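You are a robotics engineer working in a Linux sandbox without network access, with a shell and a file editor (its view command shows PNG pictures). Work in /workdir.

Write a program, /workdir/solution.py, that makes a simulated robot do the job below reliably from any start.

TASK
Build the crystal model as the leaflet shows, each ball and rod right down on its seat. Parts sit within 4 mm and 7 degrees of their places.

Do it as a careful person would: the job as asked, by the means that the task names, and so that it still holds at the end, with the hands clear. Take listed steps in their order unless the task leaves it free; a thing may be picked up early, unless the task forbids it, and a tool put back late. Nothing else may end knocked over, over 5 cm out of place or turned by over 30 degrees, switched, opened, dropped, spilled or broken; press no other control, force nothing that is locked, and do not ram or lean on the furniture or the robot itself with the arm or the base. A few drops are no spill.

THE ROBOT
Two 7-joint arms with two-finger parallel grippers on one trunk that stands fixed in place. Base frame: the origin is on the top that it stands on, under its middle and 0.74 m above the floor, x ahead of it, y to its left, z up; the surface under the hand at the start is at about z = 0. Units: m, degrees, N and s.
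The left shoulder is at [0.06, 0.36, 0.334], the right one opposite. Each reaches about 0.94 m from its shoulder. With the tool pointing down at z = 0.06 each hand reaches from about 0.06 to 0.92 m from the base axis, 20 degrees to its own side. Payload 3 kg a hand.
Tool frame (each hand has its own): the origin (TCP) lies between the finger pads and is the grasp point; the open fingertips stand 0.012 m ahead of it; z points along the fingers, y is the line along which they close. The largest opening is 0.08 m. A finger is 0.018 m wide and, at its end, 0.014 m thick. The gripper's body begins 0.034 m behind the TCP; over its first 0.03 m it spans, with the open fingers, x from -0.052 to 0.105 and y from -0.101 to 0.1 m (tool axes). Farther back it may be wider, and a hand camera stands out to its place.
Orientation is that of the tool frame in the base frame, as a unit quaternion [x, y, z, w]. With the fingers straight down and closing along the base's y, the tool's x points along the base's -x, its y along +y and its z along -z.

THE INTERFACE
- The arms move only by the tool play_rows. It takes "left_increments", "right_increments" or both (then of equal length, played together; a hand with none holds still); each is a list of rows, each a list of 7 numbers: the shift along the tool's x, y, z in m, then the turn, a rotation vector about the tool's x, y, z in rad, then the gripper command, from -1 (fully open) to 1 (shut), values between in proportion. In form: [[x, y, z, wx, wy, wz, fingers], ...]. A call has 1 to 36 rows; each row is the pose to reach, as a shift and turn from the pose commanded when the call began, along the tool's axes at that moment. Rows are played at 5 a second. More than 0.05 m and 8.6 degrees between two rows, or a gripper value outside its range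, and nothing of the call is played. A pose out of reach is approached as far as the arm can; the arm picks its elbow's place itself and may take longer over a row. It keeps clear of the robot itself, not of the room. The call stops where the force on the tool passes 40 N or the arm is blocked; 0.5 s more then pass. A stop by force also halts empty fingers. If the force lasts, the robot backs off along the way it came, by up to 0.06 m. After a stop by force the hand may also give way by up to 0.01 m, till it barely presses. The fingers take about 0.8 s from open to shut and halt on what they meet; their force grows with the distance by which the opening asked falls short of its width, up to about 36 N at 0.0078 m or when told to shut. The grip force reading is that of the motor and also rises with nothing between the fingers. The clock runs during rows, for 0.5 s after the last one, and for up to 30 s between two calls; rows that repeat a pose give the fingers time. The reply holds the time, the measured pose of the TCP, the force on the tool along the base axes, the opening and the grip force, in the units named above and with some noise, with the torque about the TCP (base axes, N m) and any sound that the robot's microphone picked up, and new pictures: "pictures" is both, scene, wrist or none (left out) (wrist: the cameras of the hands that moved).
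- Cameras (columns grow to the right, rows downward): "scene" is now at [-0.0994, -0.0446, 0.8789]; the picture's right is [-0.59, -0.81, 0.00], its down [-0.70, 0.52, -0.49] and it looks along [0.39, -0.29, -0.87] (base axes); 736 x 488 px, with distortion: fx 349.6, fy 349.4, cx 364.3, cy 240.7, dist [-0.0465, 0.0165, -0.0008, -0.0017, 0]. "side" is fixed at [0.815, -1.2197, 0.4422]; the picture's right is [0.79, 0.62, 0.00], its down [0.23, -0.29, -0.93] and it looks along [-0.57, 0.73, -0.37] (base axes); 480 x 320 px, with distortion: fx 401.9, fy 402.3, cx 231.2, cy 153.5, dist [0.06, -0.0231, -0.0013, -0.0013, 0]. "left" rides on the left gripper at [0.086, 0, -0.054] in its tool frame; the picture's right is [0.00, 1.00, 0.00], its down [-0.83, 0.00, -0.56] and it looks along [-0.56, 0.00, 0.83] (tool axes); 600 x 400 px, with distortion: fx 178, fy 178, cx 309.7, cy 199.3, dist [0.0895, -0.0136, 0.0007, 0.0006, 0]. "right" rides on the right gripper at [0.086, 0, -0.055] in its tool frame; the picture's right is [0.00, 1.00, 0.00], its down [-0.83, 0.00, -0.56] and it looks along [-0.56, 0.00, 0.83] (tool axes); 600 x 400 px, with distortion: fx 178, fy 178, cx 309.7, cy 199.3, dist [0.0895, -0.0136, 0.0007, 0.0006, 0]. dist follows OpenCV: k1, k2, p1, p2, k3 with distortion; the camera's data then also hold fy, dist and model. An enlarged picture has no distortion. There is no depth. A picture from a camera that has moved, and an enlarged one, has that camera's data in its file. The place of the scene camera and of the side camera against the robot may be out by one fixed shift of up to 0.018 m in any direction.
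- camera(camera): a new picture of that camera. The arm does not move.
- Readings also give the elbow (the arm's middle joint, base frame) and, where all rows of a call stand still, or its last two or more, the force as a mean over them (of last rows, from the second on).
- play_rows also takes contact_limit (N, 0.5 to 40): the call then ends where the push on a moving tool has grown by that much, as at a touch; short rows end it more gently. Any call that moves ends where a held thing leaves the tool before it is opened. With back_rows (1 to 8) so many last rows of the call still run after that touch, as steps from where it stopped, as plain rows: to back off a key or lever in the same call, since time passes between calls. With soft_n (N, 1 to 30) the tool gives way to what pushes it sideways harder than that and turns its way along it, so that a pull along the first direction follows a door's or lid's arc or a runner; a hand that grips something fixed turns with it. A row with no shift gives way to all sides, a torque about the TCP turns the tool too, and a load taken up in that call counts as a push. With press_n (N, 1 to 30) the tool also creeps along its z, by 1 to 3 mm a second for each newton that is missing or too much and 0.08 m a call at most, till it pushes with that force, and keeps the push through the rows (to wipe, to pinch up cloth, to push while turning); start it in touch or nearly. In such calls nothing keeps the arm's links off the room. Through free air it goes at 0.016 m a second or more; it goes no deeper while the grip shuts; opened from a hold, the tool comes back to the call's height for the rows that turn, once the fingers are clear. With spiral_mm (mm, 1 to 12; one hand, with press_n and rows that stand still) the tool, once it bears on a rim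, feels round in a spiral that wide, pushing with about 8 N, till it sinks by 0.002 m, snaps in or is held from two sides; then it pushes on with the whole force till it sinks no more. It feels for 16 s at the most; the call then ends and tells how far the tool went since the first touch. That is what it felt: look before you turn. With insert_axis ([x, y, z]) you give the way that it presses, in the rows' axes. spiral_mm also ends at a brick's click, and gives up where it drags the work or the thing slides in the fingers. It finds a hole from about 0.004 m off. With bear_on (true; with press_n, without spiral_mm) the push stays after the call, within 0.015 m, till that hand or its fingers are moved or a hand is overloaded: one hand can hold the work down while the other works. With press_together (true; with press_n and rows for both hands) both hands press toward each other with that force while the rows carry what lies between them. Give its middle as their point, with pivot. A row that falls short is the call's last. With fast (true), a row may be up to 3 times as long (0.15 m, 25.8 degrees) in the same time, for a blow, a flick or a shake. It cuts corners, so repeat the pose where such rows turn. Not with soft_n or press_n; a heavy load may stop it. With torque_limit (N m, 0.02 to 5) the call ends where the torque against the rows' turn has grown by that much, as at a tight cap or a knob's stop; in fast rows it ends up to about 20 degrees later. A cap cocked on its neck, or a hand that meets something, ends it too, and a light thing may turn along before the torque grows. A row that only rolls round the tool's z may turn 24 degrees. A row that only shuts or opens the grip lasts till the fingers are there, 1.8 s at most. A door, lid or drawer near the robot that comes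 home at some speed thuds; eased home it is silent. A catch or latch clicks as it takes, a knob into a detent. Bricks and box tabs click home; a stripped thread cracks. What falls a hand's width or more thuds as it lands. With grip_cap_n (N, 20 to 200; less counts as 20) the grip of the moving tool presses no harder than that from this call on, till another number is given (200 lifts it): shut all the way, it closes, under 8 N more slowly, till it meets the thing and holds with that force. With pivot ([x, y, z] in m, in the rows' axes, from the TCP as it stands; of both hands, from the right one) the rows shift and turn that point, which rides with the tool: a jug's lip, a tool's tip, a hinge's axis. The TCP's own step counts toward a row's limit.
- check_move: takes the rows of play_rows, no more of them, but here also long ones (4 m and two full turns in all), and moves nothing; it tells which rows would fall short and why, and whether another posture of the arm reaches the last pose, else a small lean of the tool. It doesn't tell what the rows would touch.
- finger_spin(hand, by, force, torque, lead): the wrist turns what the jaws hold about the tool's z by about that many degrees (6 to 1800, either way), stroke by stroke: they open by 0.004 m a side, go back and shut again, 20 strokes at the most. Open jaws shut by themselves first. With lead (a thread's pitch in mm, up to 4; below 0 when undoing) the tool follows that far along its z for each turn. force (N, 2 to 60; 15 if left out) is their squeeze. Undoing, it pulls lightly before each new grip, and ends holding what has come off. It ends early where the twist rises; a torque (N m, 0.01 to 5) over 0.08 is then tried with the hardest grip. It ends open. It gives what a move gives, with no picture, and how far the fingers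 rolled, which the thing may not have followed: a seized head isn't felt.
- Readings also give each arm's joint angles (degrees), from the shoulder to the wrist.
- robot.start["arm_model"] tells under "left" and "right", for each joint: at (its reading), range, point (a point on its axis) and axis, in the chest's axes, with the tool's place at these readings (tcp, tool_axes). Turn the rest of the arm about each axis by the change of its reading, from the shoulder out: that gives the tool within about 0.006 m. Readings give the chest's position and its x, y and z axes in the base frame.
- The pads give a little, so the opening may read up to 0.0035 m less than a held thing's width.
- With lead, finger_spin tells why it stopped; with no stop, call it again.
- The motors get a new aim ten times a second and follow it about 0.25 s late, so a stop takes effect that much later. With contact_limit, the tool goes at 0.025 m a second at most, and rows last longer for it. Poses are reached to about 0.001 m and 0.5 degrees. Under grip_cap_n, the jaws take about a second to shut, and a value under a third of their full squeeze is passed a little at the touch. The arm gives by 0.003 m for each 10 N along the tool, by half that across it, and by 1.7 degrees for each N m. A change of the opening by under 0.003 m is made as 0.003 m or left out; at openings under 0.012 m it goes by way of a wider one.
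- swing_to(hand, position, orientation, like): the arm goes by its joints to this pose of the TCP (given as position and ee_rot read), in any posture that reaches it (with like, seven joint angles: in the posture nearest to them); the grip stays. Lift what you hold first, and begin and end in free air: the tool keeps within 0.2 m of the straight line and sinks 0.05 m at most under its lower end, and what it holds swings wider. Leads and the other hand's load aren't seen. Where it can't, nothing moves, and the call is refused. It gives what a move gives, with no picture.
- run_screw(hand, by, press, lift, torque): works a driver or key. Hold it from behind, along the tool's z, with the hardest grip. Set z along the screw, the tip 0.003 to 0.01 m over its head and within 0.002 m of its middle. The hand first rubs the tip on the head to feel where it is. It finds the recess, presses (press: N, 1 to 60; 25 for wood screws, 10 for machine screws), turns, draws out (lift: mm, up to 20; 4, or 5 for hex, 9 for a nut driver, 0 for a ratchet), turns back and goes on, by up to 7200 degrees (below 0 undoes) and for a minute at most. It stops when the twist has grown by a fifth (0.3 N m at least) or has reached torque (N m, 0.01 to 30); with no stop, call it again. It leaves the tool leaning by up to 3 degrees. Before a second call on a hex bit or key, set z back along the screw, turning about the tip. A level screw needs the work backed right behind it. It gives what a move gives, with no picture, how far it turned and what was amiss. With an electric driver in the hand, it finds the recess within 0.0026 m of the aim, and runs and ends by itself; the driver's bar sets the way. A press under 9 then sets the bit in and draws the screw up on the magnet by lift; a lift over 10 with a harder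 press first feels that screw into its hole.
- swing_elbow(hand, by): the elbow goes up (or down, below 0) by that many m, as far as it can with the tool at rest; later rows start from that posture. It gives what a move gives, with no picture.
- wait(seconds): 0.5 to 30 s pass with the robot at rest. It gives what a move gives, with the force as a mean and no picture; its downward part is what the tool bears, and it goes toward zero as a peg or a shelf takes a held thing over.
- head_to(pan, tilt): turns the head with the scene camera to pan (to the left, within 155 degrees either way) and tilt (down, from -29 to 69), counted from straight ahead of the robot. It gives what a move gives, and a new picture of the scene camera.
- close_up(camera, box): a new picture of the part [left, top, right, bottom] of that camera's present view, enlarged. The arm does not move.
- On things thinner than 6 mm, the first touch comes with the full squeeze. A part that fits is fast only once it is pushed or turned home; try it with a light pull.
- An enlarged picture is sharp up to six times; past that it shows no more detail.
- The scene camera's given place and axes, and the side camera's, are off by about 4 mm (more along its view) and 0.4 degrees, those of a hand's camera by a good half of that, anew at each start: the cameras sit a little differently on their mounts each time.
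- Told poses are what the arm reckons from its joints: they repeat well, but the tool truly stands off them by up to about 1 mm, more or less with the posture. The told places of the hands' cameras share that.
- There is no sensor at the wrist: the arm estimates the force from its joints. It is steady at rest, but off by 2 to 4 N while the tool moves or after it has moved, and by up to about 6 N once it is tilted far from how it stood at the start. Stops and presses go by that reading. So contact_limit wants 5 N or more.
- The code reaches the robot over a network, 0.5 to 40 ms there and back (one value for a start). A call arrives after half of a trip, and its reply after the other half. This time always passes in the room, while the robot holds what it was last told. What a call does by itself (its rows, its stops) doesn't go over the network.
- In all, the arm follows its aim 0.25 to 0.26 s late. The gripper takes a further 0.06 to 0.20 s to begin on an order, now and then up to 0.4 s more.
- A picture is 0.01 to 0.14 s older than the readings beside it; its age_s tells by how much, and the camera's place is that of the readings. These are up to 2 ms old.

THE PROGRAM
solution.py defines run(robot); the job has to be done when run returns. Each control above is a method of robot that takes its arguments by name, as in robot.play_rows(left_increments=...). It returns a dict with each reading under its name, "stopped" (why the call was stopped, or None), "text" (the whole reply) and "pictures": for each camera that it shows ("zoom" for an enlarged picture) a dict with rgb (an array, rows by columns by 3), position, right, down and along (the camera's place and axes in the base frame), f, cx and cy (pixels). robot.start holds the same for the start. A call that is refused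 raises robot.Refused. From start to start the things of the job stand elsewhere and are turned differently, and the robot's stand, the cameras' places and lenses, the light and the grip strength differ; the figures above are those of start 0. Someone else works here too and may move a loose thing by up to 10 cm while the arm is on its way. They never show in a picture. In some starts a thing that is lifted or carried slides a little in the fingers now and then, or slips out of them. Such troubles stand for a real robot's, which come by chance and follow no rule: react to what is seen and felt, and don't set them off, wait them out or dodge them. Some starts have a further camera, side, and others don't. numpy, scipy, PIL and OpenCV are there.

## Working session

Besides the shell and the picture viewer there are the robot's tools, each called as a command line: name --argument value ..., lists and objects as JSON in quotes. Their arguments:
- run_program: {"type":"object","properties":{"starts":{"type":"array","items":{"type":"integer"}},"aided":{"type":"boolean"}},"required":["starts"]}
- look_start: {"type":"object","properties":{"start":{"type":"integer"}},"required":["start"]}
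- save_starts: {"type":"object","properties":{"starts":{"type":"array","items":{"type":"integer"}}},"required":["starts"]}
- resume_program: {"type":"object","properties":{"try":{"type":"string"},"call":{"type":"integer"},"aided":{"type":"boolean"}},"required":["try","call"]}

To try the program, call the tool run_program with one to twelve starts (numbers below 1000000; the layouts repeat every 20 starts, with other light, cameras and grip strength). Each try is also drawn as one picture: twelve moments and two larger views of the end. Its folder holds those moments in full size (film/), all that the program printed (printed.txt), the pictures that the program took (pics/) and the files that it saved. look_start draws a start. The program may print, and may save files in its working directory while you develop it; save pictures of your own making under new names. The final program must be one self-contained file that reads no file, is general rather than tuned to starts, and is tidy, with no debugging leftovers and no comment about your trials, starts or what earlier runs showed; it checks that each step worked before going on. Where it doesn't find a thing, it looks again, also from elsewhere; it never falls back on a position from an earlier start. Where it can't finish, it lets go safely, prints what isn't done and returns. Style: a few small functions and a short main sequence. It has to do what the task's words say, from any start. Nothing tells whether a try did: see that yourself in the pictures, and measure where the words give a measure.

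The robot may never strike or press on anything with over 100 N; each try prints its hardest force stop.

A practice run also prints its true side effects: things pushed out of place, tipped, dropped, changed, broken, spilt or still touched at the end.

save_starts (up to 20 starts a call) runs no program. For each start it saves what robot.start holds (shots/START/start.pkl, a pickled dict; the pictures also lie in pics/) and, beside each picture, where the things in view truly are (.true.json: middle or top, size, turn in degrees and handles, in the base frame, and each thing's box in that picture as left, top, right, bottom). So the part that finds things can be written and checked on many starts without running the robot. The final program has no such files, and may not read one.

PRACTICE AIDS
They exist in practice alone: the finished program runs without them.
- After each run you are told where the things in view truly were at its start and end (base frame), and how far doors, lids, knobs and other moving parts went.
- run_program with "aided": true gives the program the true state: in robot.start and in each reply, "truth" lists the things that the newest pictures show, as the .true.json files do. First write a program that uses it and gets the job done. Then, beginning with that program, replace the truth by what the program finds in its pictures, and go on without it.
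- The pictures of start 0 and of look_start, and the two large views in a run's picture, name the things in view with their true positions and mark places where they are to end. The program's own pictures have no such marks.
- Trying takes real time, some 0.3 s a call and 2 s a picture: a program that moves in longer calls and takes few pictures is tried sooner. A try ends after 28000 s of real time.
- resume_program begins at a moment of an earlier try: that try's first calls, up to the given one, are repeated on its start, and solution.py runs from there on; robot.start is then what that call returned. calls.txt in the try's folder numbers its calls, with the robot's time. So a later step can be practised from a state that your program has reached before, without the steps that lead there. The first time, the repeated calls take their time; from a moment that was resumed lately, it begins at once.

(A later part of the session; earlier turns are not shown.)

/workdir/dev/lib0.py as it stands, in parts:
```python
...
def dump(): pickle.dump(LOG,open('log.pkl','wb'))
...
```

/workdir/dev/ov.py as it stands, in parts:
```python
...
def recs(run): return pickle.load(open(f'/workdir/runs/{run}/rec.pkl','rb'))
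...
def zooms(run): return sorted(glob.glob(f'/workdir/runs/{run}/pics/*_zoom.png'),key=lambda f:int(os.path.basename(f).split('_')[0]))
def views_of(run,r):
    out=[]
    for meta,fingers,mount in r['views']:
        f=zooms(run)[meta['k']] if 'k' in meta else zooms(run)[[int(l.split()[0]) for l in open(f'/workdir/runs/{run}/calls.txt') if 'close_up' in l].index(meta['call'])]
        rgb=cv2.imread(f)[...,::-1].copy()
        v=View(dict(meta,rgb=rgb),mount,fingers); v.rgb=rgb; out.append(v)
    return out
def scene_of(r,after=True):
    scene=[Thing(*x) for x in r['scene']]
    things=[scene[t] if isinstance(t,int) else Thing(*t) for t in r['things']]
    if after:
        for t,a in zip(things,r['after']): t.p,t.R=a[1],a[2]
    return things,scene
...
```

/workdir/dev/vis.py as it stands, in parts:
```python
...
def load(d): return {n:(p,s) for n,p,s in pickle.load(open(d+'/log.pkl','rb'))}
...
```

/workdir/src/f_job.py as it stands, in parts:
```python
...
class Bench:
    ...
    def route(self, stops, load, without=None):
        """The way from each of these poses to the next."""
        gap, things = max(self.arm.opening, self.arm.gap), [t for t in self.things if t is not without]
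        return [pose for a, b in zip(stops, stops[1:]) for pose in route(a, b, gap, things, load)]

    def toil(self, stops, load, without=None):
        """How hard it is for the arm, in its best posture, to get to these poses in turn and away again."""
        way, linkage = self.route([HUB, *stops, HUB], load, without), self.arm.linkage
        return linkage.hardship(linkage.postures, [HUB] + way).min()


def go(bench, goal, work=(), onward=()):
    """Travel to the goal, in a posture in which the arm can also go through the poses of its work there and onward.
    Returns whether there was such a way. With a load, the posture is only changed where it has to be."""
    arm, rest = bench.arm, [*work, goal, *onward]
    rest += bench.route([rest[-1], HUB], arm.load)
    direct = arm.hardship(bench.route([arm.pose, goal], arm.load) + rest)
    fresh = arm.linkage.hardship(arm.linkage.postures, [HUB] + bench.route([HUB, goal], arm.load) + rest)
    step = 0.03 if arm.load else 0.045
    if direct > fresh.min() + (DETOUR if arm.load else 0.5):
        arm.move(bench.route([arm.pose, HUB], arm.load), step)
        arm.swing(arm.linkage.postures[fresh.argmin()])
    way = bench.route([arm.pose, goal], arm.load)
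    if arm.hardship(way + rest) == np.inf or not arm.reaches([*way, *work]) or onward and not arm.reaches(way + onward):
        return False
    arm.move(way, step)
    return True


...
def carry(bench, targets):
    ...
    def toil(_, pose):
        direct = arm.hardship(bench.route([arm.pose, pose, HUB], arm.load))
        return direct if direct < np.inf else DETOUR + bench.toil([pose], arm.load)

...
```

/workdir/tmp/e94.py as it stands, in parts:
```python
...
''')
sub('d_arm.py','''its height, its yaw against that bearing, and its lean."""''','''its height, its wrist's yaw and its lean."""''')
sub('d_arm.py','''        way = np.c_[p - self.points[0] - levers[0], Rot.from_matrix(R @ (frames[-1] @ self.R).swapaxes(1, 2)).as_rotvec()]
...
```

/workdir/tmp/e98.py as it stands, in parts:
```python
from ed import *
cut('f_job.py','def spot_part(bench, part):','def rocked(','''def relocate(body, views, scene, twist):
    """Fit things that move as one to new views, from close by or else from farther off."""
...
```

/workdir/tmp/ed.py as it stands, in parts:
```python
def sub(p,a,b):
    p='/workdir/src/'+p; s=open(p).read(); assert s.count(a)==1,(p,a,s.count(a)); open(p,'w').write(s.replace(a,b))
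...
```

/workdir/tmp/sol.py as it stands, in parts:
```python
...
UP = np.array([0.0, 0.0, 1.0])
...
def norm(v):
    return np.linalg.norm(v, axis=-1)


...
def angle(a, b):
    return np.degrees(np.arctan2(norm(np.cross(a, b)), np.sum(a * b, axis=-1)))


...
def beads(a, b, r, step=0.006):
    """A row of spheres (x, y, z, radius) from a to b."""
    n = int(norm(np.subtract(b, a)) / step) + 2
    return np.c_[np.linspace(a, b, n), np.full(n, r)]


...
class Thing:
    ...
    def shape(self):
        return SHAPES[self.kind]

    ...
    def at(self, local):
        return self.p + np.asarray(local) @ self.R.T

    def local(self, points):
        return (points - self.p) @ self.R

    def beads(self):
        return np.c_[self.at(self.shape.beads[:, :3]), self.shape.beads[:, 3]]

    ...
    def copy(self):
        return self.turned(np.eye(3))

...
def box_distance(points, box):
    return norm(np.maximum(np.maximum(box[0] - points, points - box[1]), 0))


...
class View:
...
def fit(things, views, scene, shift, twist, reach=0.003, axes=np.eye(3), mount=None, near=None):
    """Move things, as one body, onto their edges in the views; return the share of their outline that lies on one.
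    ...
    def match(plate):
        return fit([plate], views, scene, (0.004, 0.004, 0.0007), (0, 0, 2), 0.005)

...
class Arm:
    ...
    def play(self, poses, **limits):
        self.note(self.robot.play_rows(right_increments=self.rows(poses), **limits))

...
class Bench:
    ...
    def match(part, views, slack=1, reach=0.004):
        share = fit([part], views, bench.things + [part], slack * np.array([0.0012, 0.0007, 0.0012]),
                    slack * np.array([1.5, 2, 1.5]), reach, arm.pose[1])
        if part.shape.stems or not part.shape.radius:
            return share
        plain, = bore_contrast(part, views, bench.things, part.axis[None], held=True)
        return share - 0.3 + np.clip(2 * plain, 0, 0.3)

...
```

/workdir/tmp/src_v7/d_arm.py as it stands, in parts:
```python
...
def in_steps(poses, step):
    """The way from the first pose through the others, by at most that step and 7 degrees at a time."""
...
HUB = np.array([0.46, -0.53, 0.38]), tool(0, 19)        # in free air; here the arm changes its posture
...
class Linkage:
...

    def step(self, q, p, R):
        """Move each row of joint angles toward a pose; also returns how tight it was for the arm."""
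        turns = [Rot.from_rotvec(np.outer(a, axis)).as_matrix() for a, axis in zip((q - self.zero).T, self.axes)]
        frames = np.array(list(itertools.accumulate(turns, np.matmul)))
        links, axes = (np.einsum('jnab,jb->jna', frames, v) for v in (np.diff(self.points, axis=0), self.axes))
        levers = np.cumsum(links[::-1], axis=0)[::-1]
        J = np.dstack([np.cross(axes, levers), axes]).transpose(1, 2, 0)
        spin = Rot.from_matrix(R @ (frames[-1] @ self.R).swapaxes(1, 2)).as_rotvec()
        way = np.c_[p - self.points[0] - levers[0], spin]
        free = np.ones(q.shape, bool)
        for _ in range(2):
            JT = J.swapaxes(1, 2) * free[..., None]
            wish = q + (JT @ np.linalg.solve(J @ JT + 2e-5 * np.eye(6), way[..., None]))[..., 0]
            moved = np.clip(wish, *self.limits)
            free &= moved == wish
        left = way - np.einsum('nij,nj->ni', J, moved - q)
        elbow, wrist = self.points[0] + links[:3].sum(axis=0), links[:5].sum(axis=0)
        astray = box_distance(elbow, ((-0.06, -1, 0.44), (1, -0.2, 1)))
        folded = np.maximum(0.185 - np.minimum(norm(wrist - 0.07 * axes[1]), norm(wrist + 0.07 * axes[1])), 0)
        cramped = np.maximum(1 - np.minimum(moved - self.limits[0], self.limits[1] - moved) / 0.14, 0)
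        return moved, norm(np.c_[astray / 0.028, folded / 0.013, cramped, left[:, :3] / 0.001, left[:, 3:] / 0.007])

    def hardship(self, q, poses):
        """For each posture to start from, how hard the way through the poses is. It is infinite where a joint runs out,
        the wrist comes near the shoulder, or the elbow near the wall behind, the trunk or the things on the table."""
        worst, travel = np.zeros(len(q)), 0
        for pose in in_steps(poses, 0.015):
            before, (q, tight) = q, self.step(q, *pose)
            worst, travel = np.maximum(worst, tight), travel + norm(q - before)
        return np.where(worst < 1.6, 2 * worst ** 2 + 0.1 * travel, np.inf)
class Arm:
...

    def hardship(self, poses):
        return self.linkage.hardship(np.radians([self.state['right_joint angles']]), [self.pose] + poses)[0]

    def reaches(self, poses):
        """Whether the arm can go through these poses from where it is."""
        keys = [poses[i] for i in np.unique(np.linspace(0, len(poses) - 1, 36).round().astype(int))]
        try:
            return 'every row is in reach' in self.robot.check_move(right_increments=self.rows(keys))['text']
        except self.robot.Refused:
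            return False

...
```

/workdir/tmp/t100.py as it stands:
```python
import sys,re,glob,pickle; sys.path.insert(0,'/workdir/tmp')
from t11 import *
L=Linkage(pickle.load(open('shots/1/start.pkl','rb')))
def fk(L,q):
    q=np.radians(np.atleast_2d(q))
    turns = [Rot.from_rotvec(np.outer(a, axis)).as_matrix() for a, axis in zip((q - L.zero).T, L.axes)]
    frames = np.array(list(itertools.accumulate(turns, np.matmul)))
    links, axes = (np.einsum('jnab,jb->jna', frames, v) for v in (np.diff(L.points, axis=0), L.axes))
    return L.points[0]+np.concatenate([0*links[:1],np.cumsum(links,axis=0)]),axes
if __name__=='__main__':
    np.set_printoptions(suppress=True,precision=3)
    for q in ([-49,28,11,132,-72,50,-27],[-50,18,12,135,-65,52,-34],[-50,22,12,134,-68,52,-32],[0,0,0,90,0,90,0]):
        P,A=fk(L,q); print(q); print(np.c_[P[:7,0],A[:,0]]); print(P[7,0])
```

```bash
cd /workdir; cat src/b_vision.py
```

```text
# ---------------------------------------------------------------- pictures

# Weights of log red, green and blue that give more on a surface of that tone than beside it.
TINTS = {'green': (-0.5, 1, -0.5), 'red': (1, -1, 0), 'blue': (-0.5, -0.5, 1), 'wood': (1, -0.5, -0.5),
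         'light': (1, 0, 0), 'dark': (-0.4, -0.4, -0.2), 'metal': (0, 0, 0), 'bore': (0, 0, 0)}
STEEL = (0.2, -1, 0.8)          # likewise for steel against the mat and the plates, whatever the shadows and highlights
CHROMA = {'green': (-0.6, -0.42), 'red': (1.0, -0.08), 'blue': (-0.35, 0.53)}      # log red/green, log blue/green


def camera_pose(picture):
    axes = np.array([picture[k] for k in ('right', 'down', 'along')]).T
    return np.array(picture['position']), Rot.from_matrix(axes).as_matrix()


class View:
    """An undistorted picture. mount corrects the camera's told place: a shift and a turn in its own axes."""

    def __init__(self, picture, mount, fingers=()):
        soft = cv2.GaussianBlur(picture['rgb'].astype('f4'), (0, 0), 0.8)
        self.root, self.log = np.sqrt(soft), np.log(soft + 4)
        steel = cv2.GaussianBlur(self.log @ np.float32(STEEL), (0, 0), 1.0)
        self.steel = np.maximum(steel, np.percentile(steel[::8, ::8], 40)).astype('f4')
        self.size = np.array(soft.shape[1::-1])
        self.f, self.centre = picture['f'], np.array([picture['cx'], picture['cy']])
        self.told, self.fingers = camera_pose(picture), fingers
        self.remount(mount)

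    def remount(self, mount):
        self.p = self.told[0] + self.told[1] @ mount[:3]
        self.R = self.told[1] @ Rot.from_rotvec(mount[3:]).as_matrix()

    def project(self, points):
        q = (points - self.p) @ self.R
        depth = np.maximum(q[..., 2], 0.005)
        return self.centre + self.f * q[..., :2] / depth[..., None], depth

    def rays(self, uv):
        return unit(np.c_[(uv - self.centre) / self.f, np.ones(len(uv))]) @ self.R.T

    def shows(self, uv, margin=3):
        return np.all((uv >= margin) & (uv <= self.size - 1 - margin), axis=-1)

    def tint(self, tone):
        return self.log @ np.float32(TINTS[tone])

    def patches(self, colour):
        chroma = self.log[..., ::2] - self.log[..., 1:2] + [0, 0.08]
        a, b = np.array(CHROMA[colour]) / norm(np.array(CHROMA[colour])) ** 2
        return (chroma @ [a, b] - 0.6 * np.abs(chroma @ [-b, a]) > 0.48).astype('u1')

    def sample(self, image, uv):
        flat = uv.reshape(-1, 2).astype('f4')
        grid = np.resize(flat, (len(flat) // 1000 + 1, 1000, 2))
        values = cv2.remap(image, grid, None, cv2.INTER_LINEAR, borderMode=cv2.BORDER_REPLICATE)
        return values.reshape(-1, *image.shape[2:])[:len(flat)].reshape(uv.shape[:-1] + image.shape[2:])

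    def hull(self, cloud):
        """The corners of a convex cloud's outline, in space and in the picture."""
        uv = self.project(cloud)[0]
        corners = cv2.convexHull(uv.astype('f4'), returnPoints=False).ravel()
        return cloud[corners], uv[corners]

    def cover(self, things):
        """A test of which points of a thing show in the picture, with these things and the fingers in the way.
        Points that are to show alone must have none of the things behind them either."""
        nearest, owner = np.full(self.size[::-1], 9.0, 'f4'), np.full(self.size[::-1], -2, 'f4')
        clouds = [(i, t.at(cloud)) for i, t in enumerate(things) for cloud, _ in t.shape.solids]
        clouds = [(self.project(c)[1].min(), i, c) for i, c in clouds + [(-2, cloud) for cloud in self.fingers]]
        for depth, i, cloud in sorted((c for c in clouds if c[0] > 0.01), key=lambda c: -c[0]):
            corners = np.round(self.hull(cloud)[1]).astype('i4')
            for image, value in ((nearest, float(depth)), (owner, i)):
                cv2.polylines(cv2.fillConvexPoly(image, corners, value), [corners], True, value, 4)
        slabs = [t for t in things if t.kind in ('base', 'rack')]

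        def seen(thing, points, alone=False):
            uv, depth = self.project(points)
            u, v = np.moveaxis(np.clip(np.round(uv), 0, self.size - 1).astype(int), -1, 0)
            own = owner[v, u] == (things.index(thing) if thing in things else -1)
            clear = self.shows(uv) & (own | (nearest[v, u] > (8 if alone else depth)))
            for slab in slabs:
                eye, q, (x, y, top) = slab.local(self.p), slab.local(points), slab.shape.box[1]
                crossing = eye + (q - eye) * (eye[2] - top) / np.maximum(eye[2] - q[..., 2:], 1e-6)
                clear &= (q[..., 2] > top - 0.001) | np.any(np.abs(crossing[..., :2]) > (x, y), axis=-1)
            return clear

        return seen

    def contrast(self, uv, normal, span):
        """How plainly an edge across the normal shows within span of each point, from 0 to 1."""
        along = normal[..., ::-1] * [1, -1]
        across, beside = (norm(self.sample(self.root, uv + span * d) - self.sample(self.root, uv - span * d))
                          for d in (normal, along))
        plain = np.maximum(across - beside, 0)
        return plain / (plain + 0.6)

    def edges(self, uv, normal, reach, tints):
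        """How far along its normal the likeliest edge lies from each point, and its strength."""
        t = np.arange(-np.ceil(reach) - 1, np.ceil(reach) + 1.1, 0.5)
        lines = uv[:, None] + t[:, None] * normal[:, None]
        along = (normal[:, ::-1] * [1, -1])[:, None]
        profile = sum(self.sample(self.root, lines + k * along) for k in (-1.5, 0, 1.5)) / 3
        slope = profile[:, 2:] - profile[:, :-2]
        strength = norm(slope) * (np.sum(slope / (profile[:, 1:-1] + 1) * tints[:, None], axis=2) <= 0)
        before, here, after = strength[:, :-2], strength[:, 1:-1], strength[:, 2:]
        merit = (here >= before) * (here > after) * here / (here + 0.8) * np.exp(-(t[2:-2] / reach) ** 2)
        best = np.arange(len(uv)), merit.argmax(axis=1)
        bend = np.maximum(2 * here[best] - before[best] - after[best], 1e-6)
        offset = t[2:-2][best[1]] + np.clip(0.25 * (after[best] - before[best]) / bend, -0.25, 0.25)
        return offset, here[best] * (merit[best] > 0)


def within(polygon, uv, margin=0.0):
    sides = unit(np.roll(polygon, -1, axis=0) - polygon)[:, ::-1] * [1, -1]
    return np.max(uv @ sides.T - np.sum(sides * polygon, axis=1), axis=1) < margin


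def outline(view, thing, seen):
    """Rows for the visible points of a thing's outline and marks: place, normal in the picture, tone and piece."""
    shape, rows = thing.shape, [np.zeros((0, 7))]
    hulls = [(cloud[:, 2].mean(), view.hull(thing.at(cloud))[1]) for cloud, _ in shape.solids]
    for i, (cloud, tone, side) in enumerate([(*solid, 0) for solid in shape.solids] + shape.marks):
        if side and shape.box is None and side * unit(view.p - thing.at(cloud[0])) @ thing.axis < 0.3:
            continue
        points, corners = view.hull(thing.at(cloud))
        depth = view.project(points)[1]
        if depth.max() < 0.02 or np.any(corners.min(axis=0) > view.size) or np.any(corners.max(axis=0) < 0):
            continue
        sides = np.roll(points, -1, axis=0) - points
        ends = np.r_[0, np.cumsum(norm(sides))]
        s = np.linspace(0, ends[-1], int(np.clip(ends[-1] * view.f / depth.mean() / 4, 16, 300)), endpoint=False)
        k = np.searchsorted(ends, s, 'right') - 1
        P = points[k] + (s - ends[k])[:, None] * unit(sides)[k]
        uv, keep = view.project(P)[0], seen(thing, P)
        for j, (z, hull) in enumerate(hulls):
            if j != i and side * (z - cloud[0, 2]) >= 0:
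                keep &= ~within(hull, uv, 1.0)
        normal = unit(view.project(P + 0.001 * unit(sides)[k])[0] - uv)[:, ::-1] * [1, -1]
        rows.append(np.c_[P, normal, np.tile([list(TINTS).index(tone), i], (len(P), 1))][keep])
    return np.vstack(rows)


def edge_equations(view, things, seen, reach, near):
    """For each outline point: its edge's offset and the reach in pixels, its weight, piece and how motions move it."""
    rows = np.vstack([outline(view, thing, seen) + np.eye(7)[6] * 100 * i for i, thing in enumerate(things)])
    if near is not None:
        rows = rows[norm(rows[:, :3] - near) < 0.026]
    if len(rows) < 8:
        return None
    P, normal, tones = rows[:, :3], rows[:, 3:5], np.eye(len(TINTS))[rows[:, 5].astype(int)]
    uv, depth = view.project(P)
    zoom, piece = view.f / depth, rows[:, 6].astype(int)
    reach = max(1.5, reach * np.median(zoom))
    offset, strength = view.edges(uv, normal, reach, tones @ list(TINTS.values()))
    variance = 0.16 + (0.00015 * zoom) ** 2
    weight = np.clip(strength / 0.3 - 0.5, 0, 1) * 15 / (np.bincount(piece)[piece] + 30) / variance
    slant = np.sum((uv - view.centre) * normal, axis=1) / view.f
    push = (np.c_[normal, -slant] * zoom[:, None]) @ view.R.T
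    effect = np.c_[push, np.cross(P - things[0].p, push), -push @ view.R, -np.cross(P - view.p, push) @ view.R,
                   tones * zoom[:, None]]
    return offset, np.full(len(P), reach), weight, piece, effect


def fit(things, views, scene, shift, twist, reach=0.003, axes=np.eye(3), mount=None, near=None):
    """Move things, as one body, onto their edges in the views; return the share of their outline that lies on one.

    shift (m) and twist (degrees) tell how far they may be off along and about the axes. A given mount is refined too.
    Where near is given, only the outline close to that point counts. The edges of each tone may all lie a little
    inside or outside, as shiny rims do. In the share, small pieces count almost as much as large ones.
    """
    covers = [view.cover(scene) for view in views]
    spread = np.r_[np.ones(3) * shift, np.ones(3) * np.radians(twist),
                   np.repeat([0.0025, 0.004], 3) * (mount is not None), np.full(len(TINTS), 0.00015)]
    scale = np.diag(spread)
    scale[:6, :6] = np.kron(np.eye(2), axes) * spread[:6]
    total = 0 * spread
    for width in np.geomspace(reach, 0.0004, 7):
        found = [e for e in (edge_equations(v, things, seen, width, near) for v, seen in zip(views, covers)) if e]
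        if not found:
            return 0.0
        offset, pixels, weight, piece, effect = (np.concatenate(column) for column in zip(*found))
        effect, step = effect @ scale, 0 * spread
        for _ in range(6):
            miss = offset - effect @ step
            w = weight / (1 + (miss / (0.35 * pixels)) ** 2) ** 2
            step = np.linalg.solve(effect.T * w @ effect + np.eye(len(step)), effect.T * w @ offset - total)
        total[:12], motion = total[:12] + step[:12], scale @ step
        pivot, R = things[0].p, Rot.from_rotvec(motion[3:6]).as_matrix()
        for thing in things:
            thing.p, thing.R = pivot + motion[:3] + R @ (thing.p - pivot), R @ thing.R
        if mount is not None:
            mount += motion[6:12]
            for view in views:
                view.remount(mount)
    return np.average((weight > 0) & (np.abs(miss) < 0.6 * pixels), weights=1 / (np.bincount(piece)[piece] + 20))
```

```bash
cd /workdir; cat > tmp/t103.py <<'E'
import sys; sys.path.insert(0,'/workdir/dev')
from ov import *
run='028_start81'; R=recs(run)
for i in (95,97,101,105):
    r=R[i]; things,scene=scene_of(r); V=views_of(run,r); part=things[0]; others=[t for t in scene if t is not part]; ax=r['args'][3]
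    before=np.array(R[i-2]['after'][0][1])
    ball=Thing('red',part.p); s=fit([ball],V[:1],others+[ball],0.01,0,0.004)
    p=part.copy(); s2=fit([p],V,others+[p],0.005,8,0.004)
    print(i,f'{r["share"]:.2f} ball {s:.2f}',((ball.p-part.p)@ax*1e3).round(1),f'loose {s2:.2f}',((p.p-part.p)@ax*1e3).round(1),f'tilt {angle(part.axis,UP):.1f}->{angle(p.axis,UP):.1f}','tip',((p.at([0,0,-.1])-part.at([0,0,-.1]))*1e3).round(1), 'in cam',((p.p-V[0].p)@ax*1e3).round(1))
E
python3 tmp/t103.py
cat > tmp/t104.py <<'E'
import sys; sys.path.insert(0,'/workdir/dev')
from ov import *
for run in sorted(os.listdir('runs')):
    if not run.startswith(tuple(sys.argv[1:])) or not os.path.exists(f'runs/{run}/rec.pkl'): continue
    R=recs(run); out=[]
    for i,r in enumerate(R):
        if r['who']=='put' and r['after'][0][0]=='stemmed ball':
            things,scene=scene_of(r); V=views_of(run,r); part=things[0]; others=[t for t in scene if t is not part]
            p=part.copy(); s2=fit([p],V,others+[p],0.003,5,0.004)
            out.append(f'{r["share"]:.2f}>{s2:.2f} t{angle(p.axis,UP):.1f}')
    print(run,' | '.join(out),flush=True)
E
timeout 550 python3 tmp/t104.py 028 022
```

```text
022_start40 0.98>0.98 t0.4 | 0.80>0.84 t1.3 | 0.96>0.98 t1.6 | 0.97>0.99 t2.1
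022_start41 0.88>0.96 t0.9 | 0.94>0.95 t1.0 | 0.89>0.92 t0.3 | 0.89>0.93 t0.3
022_start42 0.92>0.96 t1.3 | 0.97>0.97 t0.6 | 0.97>0.98 t0.4 | 0.99>1.00 t0.2
022_start43 0.99>1.00 t0.3 | 0.98>0.90 t0.5 | 0.96>0.98 t1.9 | 0.97>0.98 t1.5
022_start44 0.88>0.94 t1.2 | 0.88>0.91 t2.3 | 0.98>0.98 t0.8 | 0.96>0.99 t0.3
022_start45 0.98>0.98 t0.8 | 0.93>0.93 t0.7 | 0.96>0.98 t1.6 | 0.99>1.00 t0.3
022_start46 0.93>0.95 t1.2 | 0.96>0.95 t1.1 | 0.93>0.97 t1.1 | 0.99>0.99 t0.4
022_start47 0.89>0.92 t0.5 | 0.91>0.93 t2.6 | 0.98>0.98 t1.0 | 0.95>0.96 t0.2
022_start48 0.90>0.96 t1.4 | 0.80>0.79 t0.5 | 0.97>0.99 t0.4 | 1.00>1.00 t0.6
022_start49 0.91>0.93 t0.7 | 0.97>0.97 t0.9 | 0.92>0.98 t1.4 | 0.98>0.99 t0.5
022_start50 0.99>0.99 t0.7 | 0.95>0.95 t2.1 | 0.98>0.99 t0.6 | 1.00>1.00 t0.6
022_start51 0.92>0.94 t1.4 | 0.97>0.98 t2.1 | 0.93>0.95 t1.1 | 0.97>0.99 t0.4
028_start65 0.98>0.97 t1.1 | 0.85>0.89 t1.0 | 0.91>0.95 t0.7 | 0.99>1.00 t0.7
028_start66 0.97>0.98 t0.5 | 0.91>0.95 t0.6 | 0.97>0.97 t0.4 | 0.99>1.00 t0.8
028_start67 0.90>0.95 t1.5 | 0.82>0.86 t1.3 | 0.98>1.00 t0.6 | 0.84>0.85 t0.2
028_start68 0.94>0.97 t0.8 | 0.90>0.96 t2.1 | 0.99>1.00 t0.5 | 0.99>1.00 t0.6
028_start69 0.89>0.93 t1.2 | 0.90>0.96 t1.6 | 0.97>0.97 t1.1 | 0.99>1.00 t0.5
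028_start70 0.98>0.99 t0.6 | 0.85>0.94 t2.4 | 0.93>0.96 t1.0 | 0.96>0.98 t0.6
028_start71 0.96>0.97 t1.5 | 0.93>0.97 t1.2 | 0.97>0.97 t0.2 | 1.00>1.00 t0.4
028_start72 0.95>0.95 t0.4 | 0.92>0.91 t0.3 | 0.94>0.93 t1.1 | 0.98>0.99 t0.5
028_start73 0.99>1.00 t0.1 | 0.94>0.97 t0.4 | 0.99>1.00 t0.3 | 0.99>0.99 t0.4
028_start74 0.99>0.98 t0.8 | 0.95>0.98 t0.4 | 0.89>0.99 t0.5 | 0.99>0.99 t0.4
028_start75 0.99>1.00 t0.8 | 0.98>0.93 t0.6 | 0.98>0.99 t2.1 | 1.00>0.99 t1.5
028_start81 0.99>0.99 t0.3 | 0.77>0.98 t4.2 | 0.82>0.93 t1.4 | 0.98>0.98 t0.3 | 0.92>0.93 t0.5Traceback (most recent call last):
  File "/workdir/tmp/t103.py", line 6, in <module>
    before=np.array(R[i-2]['after'][0][1])
                    ~~~~~~~~~~~~~~~^^^
IndexError: list index out of range
```

```bash
cd /workdir; sed -i '/before=np.array/d' tmp/t103.py; python3 tmp/t103.py;  python3 dev/ov.py 028_start81 4 400 95 97 101 105
```

```text
95 0.95 ball 0.79 [-0.5 -0.   0.3] loose 0.92 [-0.6  0.   0.4] tilt 1.3->1.7 tip [ 0.  -0.1  0.1] in cam [-88.   -1.2  64.1]
97 0.85 ball 0.87 [ 3.   0.2 -1.7] loose 0.95 [ 3.6  0.3 -2. ] tilt 0.4->2.7 tip [ 0.4  1.1 -0.9] in cam [-81.9  -1.1  63.1]
101 0.81 ball 0.88 [ 2.8  0.2 -1.6] loose 0.94 [ 3.2  0.3 -1.8] tilt 1.0->3.5 tip [ 0.4  0.9 -0.7] in cam [-82.   -1.   62.9]
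105 0.90 ball 0.90 [ 1.9  0.1 -1.2] loose 0.95 [ 2.   0.1 -1.3] tilt 1.0->2.8 tip [ 0.3  0.8 -0.3] in cam [-81.8  -1.2  62.9]
```

View /workdir/tmp/a.png

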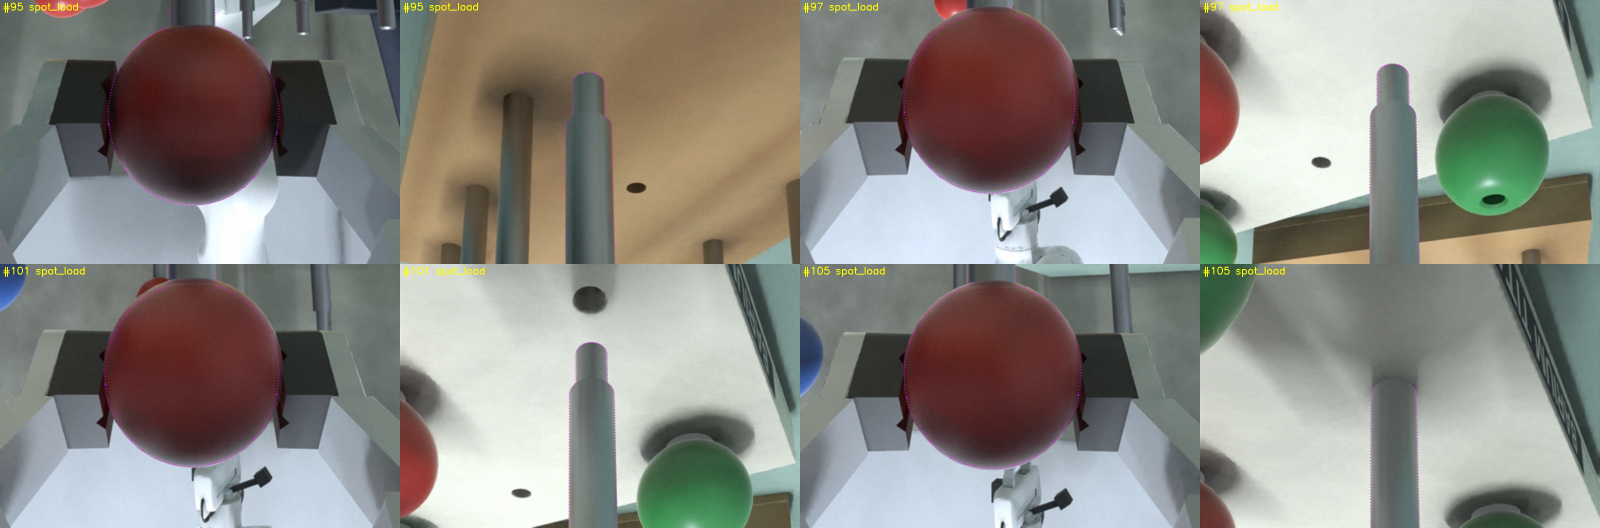

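```bash
cd /workdir; cat > tmp/t105.py <<'E'
import sys; sys.path.insert(0,'/workdir/dev')
from ov import *
import ov
out=[]
for run in sorted(os.listdir('runs')):
    if not run.startswith(tuple(sys.argv[2:])) or not os.path.exists(f'runs/{run}/rec.pkl'): continue
    R=recs(run); Z=zooms(run); ov.zooms=lambda run:Z
    for i,r in enumerate(R):
        if r['who']=='spot_load' and i+1<len(R) and R[i+1]['who']=='spot_load' and R[i+1]['n']==r['n'] and r['args'][2]>.002:
            r=max(r,R[i+1],key=lambda r:r['share'])
            things,scene=scene_of(r); part=things[0]
            if part.kind=='frame': continue
            V=views_of(run,r); others=[t for t in scene if t is not part]; ax=r['args'][3]
            p=part.copy(); s=fit([p],V,others+[p],4*np.array([0.0012,0.0007,0.0012]),3*np.array([1.5,2,1.5]),0.002,ax)
            q=part.copy(); s1=fit([q],V,others+[q],np.array([0.0012,0.0007,0.0012]),np.array([1.5,2,1.5]),0.002,ax)
            out.append((run,i,part.kind,r['share'],s,s1,(p.p-part.p)@ax,angle(p.axis,part.axis),(p.p-V[0].p)@ax,(part.p-V[0].p)@ax))
    ov.zooms=zooms
pickle.dump(out,open(sys.argv[1],'wb'))
E
(timeout 560 python3 tmp/t105.py tmp/l1.pkl 028 &  timeout 560 python3 tmp/t105.py tmp/l2.pkl 022; wait); ls -la tmp/l1.pkl tmp/l2.pkl
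```

```text
-rw-r--r-- 1 agent agent 247515 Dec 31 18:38 tmp/l1.pkl
-rw-r--r-- 1 agent agent      5 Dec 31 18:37 tmp/l2.pkl
```

```bash
cd /workdir; cat > tmp/t106.py <<'E'
import pickle,numpy as np
np.set_printoptions(precision=1,suppress=True,linewidth=170)
D=pickle.load(open('tmp/l1.pkl','rb'))
for kind in ('green ball','red ball','stemmed ball','centre rod','corner rod'):
    d=[x for x in D if x[2]==kind]; dp=np.array([x[6] for x in d])*1e3; n=np.linalg.norm(dp,axis=1); ds=np.array([x[4]-x[3] for x in d])
    print(kind,len(d),'mean',dp.mean(0),'sd',dp.std(0),'pct',np.percentile(n,[50,90,99,100]),'dshare',(np.percentile(ds,[5,50,95,100])*100))
    for x in d:
        if np.linalg.norm(x[6])>.0016: print('   ',x[0][4:],x[1],f'{x[3]:.2f} {x[4]:.2f} {x[5]:.2f}',x[6]*1e3,f'{x[7]:.1f}',x[8]*1e3)
E
python3 tmp/t106.py | head -90
```

```text
green ball 385 mean [ 0.  0. -0.] sd [0.2 0.  0.1] pct [0.1 0.4 1.  1.5] dshare [-7.2 -0.4  8.4 23.3]
red ball 97 mean [-0.1 -0.   0.1] sd [0.2 0.  0.1] pct [0.1 0.4 0.9 1.3] dshare [-4.   0.   9.7 14.2]
stemmed ball 198 mean [ 0.  0. -0.] sd [0.5 0.  0.3] pct [0.1 0.4 2.4 4.7] dshare [-3.  -0.7  1.4  9.3]
    start81 97 0.87 0.96 0.85 [ 4.3  0.1 -2.1] 3.5 [-82.   -1.1  63.1]
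    start81 101 0.89 0.94 0.84 [ 3.3  0.3 -1.8] 2.7 [-82.   -1.   62.9]
    start81 105 0.90 0.95 0.89 [ 2.   0.1 -1.3] 1.8 [-81.9  -1.2  62.9]
centre rod 50 mean [-0. -0.  0.] sd [0.2 0.1 0.3] pct [0.  0.4 1.5 2.2] dshare [-3.6 -0.1  1.3 13.6]
    start68 69 0.18 0.18 0.19 [-1.3 -0.7  1.6] 1.0 [-95.8   0.9 103. ]
corner rod 214 mean [ 0.2  0.  -0.1] sd [0.3 0.  0.3] pct [0.2 0.6 1.4 2.8] dshare [-5.   0.   1.2  9.1]
    start70 162 0.91 0.80 0.90 [ 2.1  0.1 -1.8] 0.4 [-97.5  -2.3  91.2]
    start74 216 0.85 0.94 0.80 [-1.1  0.   1.5] 2.9 [-93.8   1.3  63.7]
```

```bash
cd /workdir; cat > tmp/t107.py <<'E'
import sys,re,glob,pickle; sys.path.insert(0,'/workdir/tmp')
from t100 import *
for d in sorted(glob.glob('runs/02[2-8]_start*')):
    if not os.path.exists(d+'/rec.pkl') or not os.path.exists(d+'/log.txt'): continue
    R=pickle.load(open(d+'/rec.pkl','rb')); R=[r for r in R if r['who'] in('spot_part','stock')]
    if not R: continue
    N=np.array([r['n'] for r in R]); res=[]; cache={}
    for l in open(d+'/log.txt'):
        m=re.match(r'\[\s*(\d+).*play.* q \[([^\]]*)\]',l)
        if not m: continue
        n=int(m[1]); q=np.array(m[2].split(),float); i=np.searchsorted(N,n)-1
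        if i<0: continue
        if i not in cache: cache[i]=np.vstack([Thing(*t).beads() for t in R[i]['scene'] if t[0]!='leaflet']),Thing(*[t for t in R[i]['scene'] if t[0]=='leaflet'][0])
        S,leaf=cache[i]; P,A=fk(L,q); w=P[4,0]
        pts=np.array([w,w+.085*A[5,0],w+.085*A[5,0]-.12*A[4,0]]); rad=np.array([.055,.05,.04])
        room=(norm(pts[:,None]-S[:,:3])-S[:,3]).min(1)-rad
        res.append((room.min(),room.argmin(),n,(box_distance(leaf.local(pts),leaf.shape.box)-rad).min(),'leant' in l))
    res.sort(); lf=min(r[3] for r in res)
    if res[0][0]<.04 or lf<.02 or any(r[4] for r in res): print(d[5:],[(round(r[0]*1e3),int(r[1]),r[2]) for r in res[:3]],'leaf',round(lf*1e3),[r[2] for r in res if r[4]])
E
python3 tmp/t107.py; grep -l "leant\|blocked" runs/*/log.txt | tr '\n' ' '
```

```text
022_start40 [(27, 1, 779), (27, 1, 780), (51, 1, 614)] leaf 111 []
022_start41 [(4, 1, 486), (4, 1, 487), (22, 1, 485)] leaf 131 []
022_start42 [(39, 1, 475), (43, 1, 476), (52, 1, 474)] leaf 47 []
022_start43 [(29, 0, 654), (29, 0, 655), (30, 1, 622)] leaf 96 []
022_start45 [(23, 1, 571), (23, 1, 572), (37, 1, 548)] leaf 81 []
022_start46 [(25, 1, 572), (25, 1, 573), (32, 1, 549)] leaf 131 []
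022_start48 [(9, 1, 560), (9, 1, 561), (30, 1, 559)] leaf 61 []
022_start49 [(27, 0, 591), (27, 0, 592), (30, 1, 568)] leaf 90 []
022_start50 [(21, 1, 689), (21, 1, 690), (22, 1, 656)] leaf 85 []
023_start116 [(29, 1, 792), (34, 1, 791), (47, 1, 790)] leaf 82 []
025_start123 [(33, 1, 621), (33, 1, 622), (44, 0, 298)] leaf 101 []
025_start127 [(-3, 1, 283), (-3, 1, 284), (11, 1, 282)] leaf 89 [283]
025_start128 [(-1, 1, 872), (-1, 1, 873), (4, 1, 871)] leaf 55 []
027_start54 [(33, 1, 562), (33, 1, 563), (53, 1, 561)] leaf 93 []
028_start65 [(23, 1, 584), (23, 1, 585), (47, 1, 583)] leaf 75 []
028_start66 [(22, 1, 587), (22, 1, 588), (30, 1, 563)] leaf 128 []
028_start68 [(38, 1, 527), (38, 1, 528), (42, 1, 526)] leaf 57 []
028_start69 [(21, 0, 598), (21, 0, 599), (42, 0, 597)] leaf 100 []
028_start70 [(23, 1, 516), (23, 1, 517), (51, 1, 515)] leaf 77 []
028_start71 [(38, 1, 535), (38, 1, 536), (58, 1, 127)] leaf 84 []
028_start72 [(28, 1, 595), (28, 1, 596), (50, 1, 594)] leaf 138 []
028_start73 [(9, 1, 565), (9, 1, 566), (30, 1, 589)] leaf 122 []
028_start74 [(26, 1, 750), (26, 1, 751), (51, 1, 749)] leaf 82 []
028_start81 [(-3, 1, 586), (-3, 1, 587), (14, 1, 585)] leaf 149 [586, 587, 589]
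runs/017_start11/log.txt runs/020_start36/log.txt runs/023_start116/log.txt runs/025_start127/log.txt runs/028_start81/log.txt 
```

```bash
cd /workdir; for d in 017_start11 020_start36 023_start116; do grep -m2 "leant\|blocked" runs/$d/log.txt | cut -c1-330; done
cd tmp; rm -rf src_v8; cp -r ../src src_v8; cat > e1.py <<'E'
from ed import *
sub('d_arm.py','''    def step(self, q, p, R):
        """Move each row of joint angles toward a pose; also returns how tight it was for the arm."""''','''    def step(self, q, p, R, spheres=np.zeros((0, 4))):
        """Move each row of joint angles toward a pose; also returns how tight it was for the arm among the spheres."""''')
sub('d_arm.py','''        return moved, norm(np.c_[astray / 0.028, folded / 0.013, cramped, left[:, :3] / 0.001, left[:, 3:] / 0.007])

    def hardship(self, q, poses):
        """For each posture to start from, how hard the way through the poses is. It is infinite where a joint runs out,
        the wrist comes near the shoulder, or the elbow near the wall behind, the trunk or the things on the table."""
        worst, travel = np.zeros(len(q)), 0
        for pose in in_steps(poses, 0.015):
            before, (q, tight) = q, self.step(q, *pose)
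''','''        forearm = self.points[0] + wrist + np.array([0 * wrist, 0.085 * axes[5], 0.085 * axes[5] - 0.1 * axes[4]])
        near = 0.085 - np.min(norm(forearm[:, :, None] - spheres[:, :3]) - spheres[:, 3], axis=(0, 2), initial=0.085)
        missed = np.c_[left[:, :3] / 0.001, left[:, 3:] / 0.007]
        return moved, norm(np.c_[astray / 0.028, folded / 0.013, near / 0.014, cramped, missed])

    def hardship(self, q, poses, things):
        """For each posture to start from, how hard the way through the poses is. It is infinite where a joint runs out,
        the wrist comes near the shoulder, the elbow near the wall behind or the trunk, or the forearm near a thing."""
        spheres = np.vstack([np.zeros((0, 4))] + [t.beads()[::-2] for t in things])
        spheres, worst, travel = spheres[spheres[:, 2] > 0.1], np.zeros(len(q)), 0
        for pose in in_steps(poses, 0.015):
            before, (q, tight) = q, self.step(q, *pose, spheres)
''')
sub('d_arm.py','''    def hardship(self, poses):
        return self.linkage.hardship(np.radians([self.state['right_joint angles']]), [self.pose] + poses)[0]
''','''    def hardship(self, poses, things):
        return self.linkage.hardship(np.radians([self.state['right_joint angles']]), [self.pose] + poses, things)[0]

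    def hardships(self, poses, things):
        """For each posture that it can take up at the hub, how hard the way from there through the poses is."""
        return self.linkage.hardship(self.linkage.postures, [HUB] + poses, things)
''')
sub('f_job.py','''        way, linkage = self.route([HUB, *stops, HUB], load, without), self.arm.linkage
        return linkage.hardship(linkage.postures, [HUB] + way).min()
''','''        return self.arm.hardships(self.route([HUB, *stops, HUB], load, without), self.things).min()
''')
sub('f_job.py','''    arm, rest = bench.arm, [*work, goal, *onward]
''','''    arm, things, rest = bench.arm, bench.things, [*work, goal, *onward]
''')
sub('f_job.py','''    direct = arm.hardship(bench.route([arm.pose, goal], arm.load) + rest)
    fresh = arm.linkage.hardship(arm.linkage.postures, [HUB] + bench.route([HUB, goal], arm.load) + rest)
''','''    direct = arm.hardship(bench.route([arm.pose, goal], arm.load) + rest, things)
    fresh = arm.hardships(bench.route([HUB, goal], arm.load) + rest, things)
''')
sub('f_job.py','''    if arm.hardship(way + rest) == np.inf or not arm.reaches([*way, *work]) or onward and not arm.reaches(way + onward):
        return False
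''','''    if arm.hardship(way + rest, things) == np.inf or not all(arm.reaches([*way, *on]) for on in (work, onward) if on):
        return False
''')
sub('f_job.py','''arm.hardship(bench.route([arm.pose, pose, HUB], arm.load))''','''arm.hardship(bench.route([arm.pose, pose, HUB], arm.load), bench.things)''')
E
python3 e1.py; cd ..; grep -n "reaches" src/f_job.py
```

```text
[  77  107.2]   play 8  (324.6 -564.8 289.1) err (12.1 -1.1 -90.9) F [-1.0, 0.5, 2.4] gap 0.0483 q [-154   73  122  157  -55   82  -43] elb [-0.17 -0.55  0.47] stopped in row 7 (right hand): the arm was blocked (upper arm on somet ['the right upper arm leant on something, up to 49 N', 'stops so far: 1']
[ 365  407.8]   play 10  (257.9 -622.5 324.6) err (14.6 11.0 119.6) tip (14.3 11.3 119.6) F [-0.5, 0.0, 2.3] gap 0.0097 q [-10 -51 -39 155 -31  72  -9] elb [-0.15 -0.38  0.58] stopped in row 4 (right hand): the arm was blocked; the commanded pose ['the right forearm leant on something, up to 32 N', 'hardest press of base, trunk 
[   3    7.3]   play 19  (350.8 -950.2 383.9) err (-0.4 0.4 -0.8) F [-0.6, 1.0, 1.4] gap 0.08 q [-17  37 -61  78  18  87 -76] elb [ 0.25 -0.5   0.56]  ['the right upper arm leant on something, up to 4 N']
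[  20   23.4]   play 13  (348.9 -949.4 384.5) err (-1.1 0.4 0.2) F [-1.7, 1.3, 0.0] gap 0.08 q [-22  32 -52  78  12  86 -72] elb [ 0.23 -0.5   0.57]  ['the right upper arm leant on something, up to 6 N']
67:    if arm.hardship(way + rest, things) == np.inf or not all(arm.reaches([*way, *on]) for on in (work, onward) if on):
281:        reaches = {part: 0.003 + 0.001 * slack, part.copy(): 0.0012}
282:        merits = {guess: match(guess, views, slack, reach) for guess, reach in reaches.items()}
533:            if arm.reaches(way):
```

```bash
cd /workdir/tmp; cat > e2.py <<'E'
from ed import *
sub('f_job.py','''    if arm.hardship(way + rest, things) == np.inf or not all(arm.reaches([*way, *on]) for on in (work, onward) if on):
        return False
''','''    if arm.hardship(way + rest, things) == np.inf:
        return False
    if not arm.reaches([*way, *work]) or onward and not arm.reaches(way + onward):
        return False
''')
E
python3 e2.py; cd ..; head -12 runs/023_start116/log.txt | cut -c1-300; grep -c leant runs/023_start116/log.txt; grep leant runs/023_start116/log.txt | cut -c1-260; ls runs | grep -E "start(16|36|56|76|116)$"; ls shots/16 shots/16/pics 2>/dev/null
```

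```text
[   2    5.3]   play 3  (470.6 -486.5 373.9) err (-0.7 -1.2 0.2) F [-1.6, 1.2, 1.3] gap 0.08 q [ 18 -26 -31 135 -14  68  -5] elb [-0.   -0.42  0.65]  
[   4   10.3]   play 18  (350.8 -128.4 384.3) err (0.8 1.4 -0.0) F [0.9, -0.2, -0.7] gap 0.08 q [ 36 -26  -2 135   8  82  33] elb [ 0.01 -0.4   0.65]  
[   8   13.5]   play 13  (409.3 -335.2 366.9) err (0.2 -0.4 0.6) F [-1.0, 3.6, -0.6] gap 0.08 q [ 26 -22 -20 133  -4  92   9] elb [ 0.03 -0.41  0.66]  
[  12   16.8]   play 13  (349.5 -539.7 384.0) err (-0.5 0.1 -0.3) F [-0.1, 2.8, -0.5] gap 0.08 q [ 14 -38 -34 138 -23  90  -8] elb [-0.07 -0.44  0.63]  
[  16   20.1]   play 13  (409.9 -744.4 366.3) err (0.8 0.4 -0.0) F [-0.6, 1.1, -1.2] gap 0.08 q [ 11   8 -56 106 -10  86 -43] elb [ 0.16 -0.41  0.64]  
[  20   23.4]   play 13  (348.9 -949.4 384.5) err (-1.1 0.4 0.2) F [-1.7, 1.3, 0.0] gap 0.08 q [-22  32 -52  78  12  86 -72] elb [ 0.23 -0.5   0.57]  ['the right upper arm leant on something, up to 6 N']
[  24   31.6]   play 25  (279.4 -678.9 293.8) err (0.1 -0.0 0.6) F [-0.5, 1.4, 0.4] gap 0.08 q [  3 -23 -62 135   0  79  44] elb [-0.03 -0.44  0.64]  
[  27   36.4]   play 21  (481.6 -630.2 259.8) err (-0.2 -1.2 -0.1) F [-0.4, 2.1, -2.6] gap 0.08 q [ 11  32 -52  98  16 102 -16] elb [ 0.28 -0.38  0.58]  
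[  30   41.3]   play 21  (424.2 -401.2 293.4) err (0.5 0.0 0.2) F [1.3, -0.6, -0.9] gap 0.08 q [ 45 -19 -39 139 -28  84 -23] elb [ 0.07 -0.43  0.65]  
[  31   41.3] #0 calibrate base share 0.95 d (1.9 2.1 -2.7) rot [ 0.   0.  -0.2] tilt 0.0 
[  31   41.3] #1 calibrate base share 0.95 d (0.0 0.0 -0.4) rot [ 0.  0. -0.] tilt 0.0 
[  31   41.3] #2 STOCK cpu 18.1 mount (0.6 2.7 3.9 4.3 1.7 5.2) missing {'stemmed ball': 1} built 0 []
1
[  20   23.4]   play 13  (348.9 -949.4 384.5) err (-1.1 0.4 0.2) F [-1.7, 1.3, 0.0] gap 0.08 q [-22  32 -52  78  12  86 -72] elb [ 0.23 -0.5   0.57]  ['the right upper arm leant on something, up to 6 N']
012_start16
020_start36
023_start116
026_start56
shots/16:
pics
start.pkl

shots/16/pics:
000_left.json
000_left.png
000_left.true.json
000_right.json
000_right.png
000_right.true.json
000_scene.json
000_scene.png
000_scene.true.json
000_side.json
000_side.png
000_side.true.json
```

```bash
cd /workdir; python3 - <<'E'
import cv2,numpy as np
a=[cv2.imread(f'shots/16/pics/000_{k}.png') for k in ('scene','side')]
a.append(cv2.imread('runs/023_start116/film/01_'+[f for f in __import__('os').listdir('runs/023_start116/film') if f.startswith('01_')][0][3:]))
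cv2.imwrite('tmp/a.png',np.hstack([cv2.resize(x,(640,int(640*2/3))) for x in a]))
E
grep -v "^\[.*#" runs/020_start36/log.txt | head -8 | cut -c1-260; grep -c leant runs/020_start36/log.txt; grep -h "leant" runs/020_start36/log.txt | cut -c1-240
python3 - <<'E'
import pickle,numpy as np
R=pickle.load(open('/workdir/runs/023_start116/rec.pkl','rb'))
for k,p,M in R[2]['scene'][:4]: print(k,np.round(p*1e3), np.round(np.degrees(np.arctan2(M[1,0],M[0,0]))))
E
```

```text
[   3    7.3]   play 19  (350.8 -950.2 383.9) err (-0.4 0.4 -0.8) F [-0.6, 1.0, 1.4] gap 0.08 q [-17  37 -61  78  18  87 -76] elb [ 0.25 -0.5   0.56]  ['the right upper arm leant on something, up to 4 N']
[   7   10.6]   play 13  (411.0 -745.8 366.8) err (0.7 -0.2 0.4) F [-1.6, 0.5, 1.2] gap 0.08 q [ 29  17 -78 106  -1  86 -50] elb [ 0.2  -0.38  0.63]  
[  10   13.9]   play 13  (459.8 -530.2 379.6) err (-0.2 -0.2 -0.4) F [-1.2, 0.3, 0.2] gap 0.08 q [  84   30 -115  120   15   90  -40] elb [ 0.15 -0.24  0.63]  
[  11   17.9]   swing_to 0  (460.2 -530.0 380.2)  F [-1.4, 0.8, -0.9] gap 0.08 q [-20 -10   0 121  -6  88 -19] elb [ 0.08 -0.37  0.66]  
[  13   20.3]   play 9  (350.8 -540.5 384.3) err (-0.4 0.1 -0.4) F [0.0, 1.8, 0.7] gap 0.08 q [-25 -30  -2 139  -8  84 -26] elb [-0.02 -0.33  0.65]  
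[  17   23.7]   play 13  (410.3 -335.4 367.1) err (-0.0 0.2 0.7) F [-1.3, 0.8, 1.6] gap 0.08 q [-14 -21  15 132   5  92  -2] elb [ 0.02 -0.33  0.66]  
[  21   27.0]   play 13  (350.9 -130.9 384.8) err (-0.3 -0.3 0.1) F [0.5, 0.4, 0.8] gap 0.08 q [ -2 -31  30 135  21  86  19] elb [-0.04 -0.31  0.64]  
[  25   32.5]   play 15  (425.7 -399.1 291.3) err (1.3 0.3 0.1) F [-1.7, 2.7, 0.8] gap 0.08 q [-11 -15  14 140 -16  78 -35] elb [ 0.06 -0.34  0.66]  
1
[   3    7.3]   play 19  (350.8 -950.2 383.9) err (-0.4 0.4 -0.8) F [-0.6, 1.0, 1.4] gap 0.08 q [-17  37 -61  78  18  87 -76] elb [ 0.25 -0.5   0.56]  ['the right upper arm leant on something, up to 4 N']
base [ 303. -512.   -0.] 88.0
rack [ 324. -239.    0.] -5.0
tray [ 347. -783.   -0.] -1.0
leaflet [  40. -750.   92.] 0.0
```

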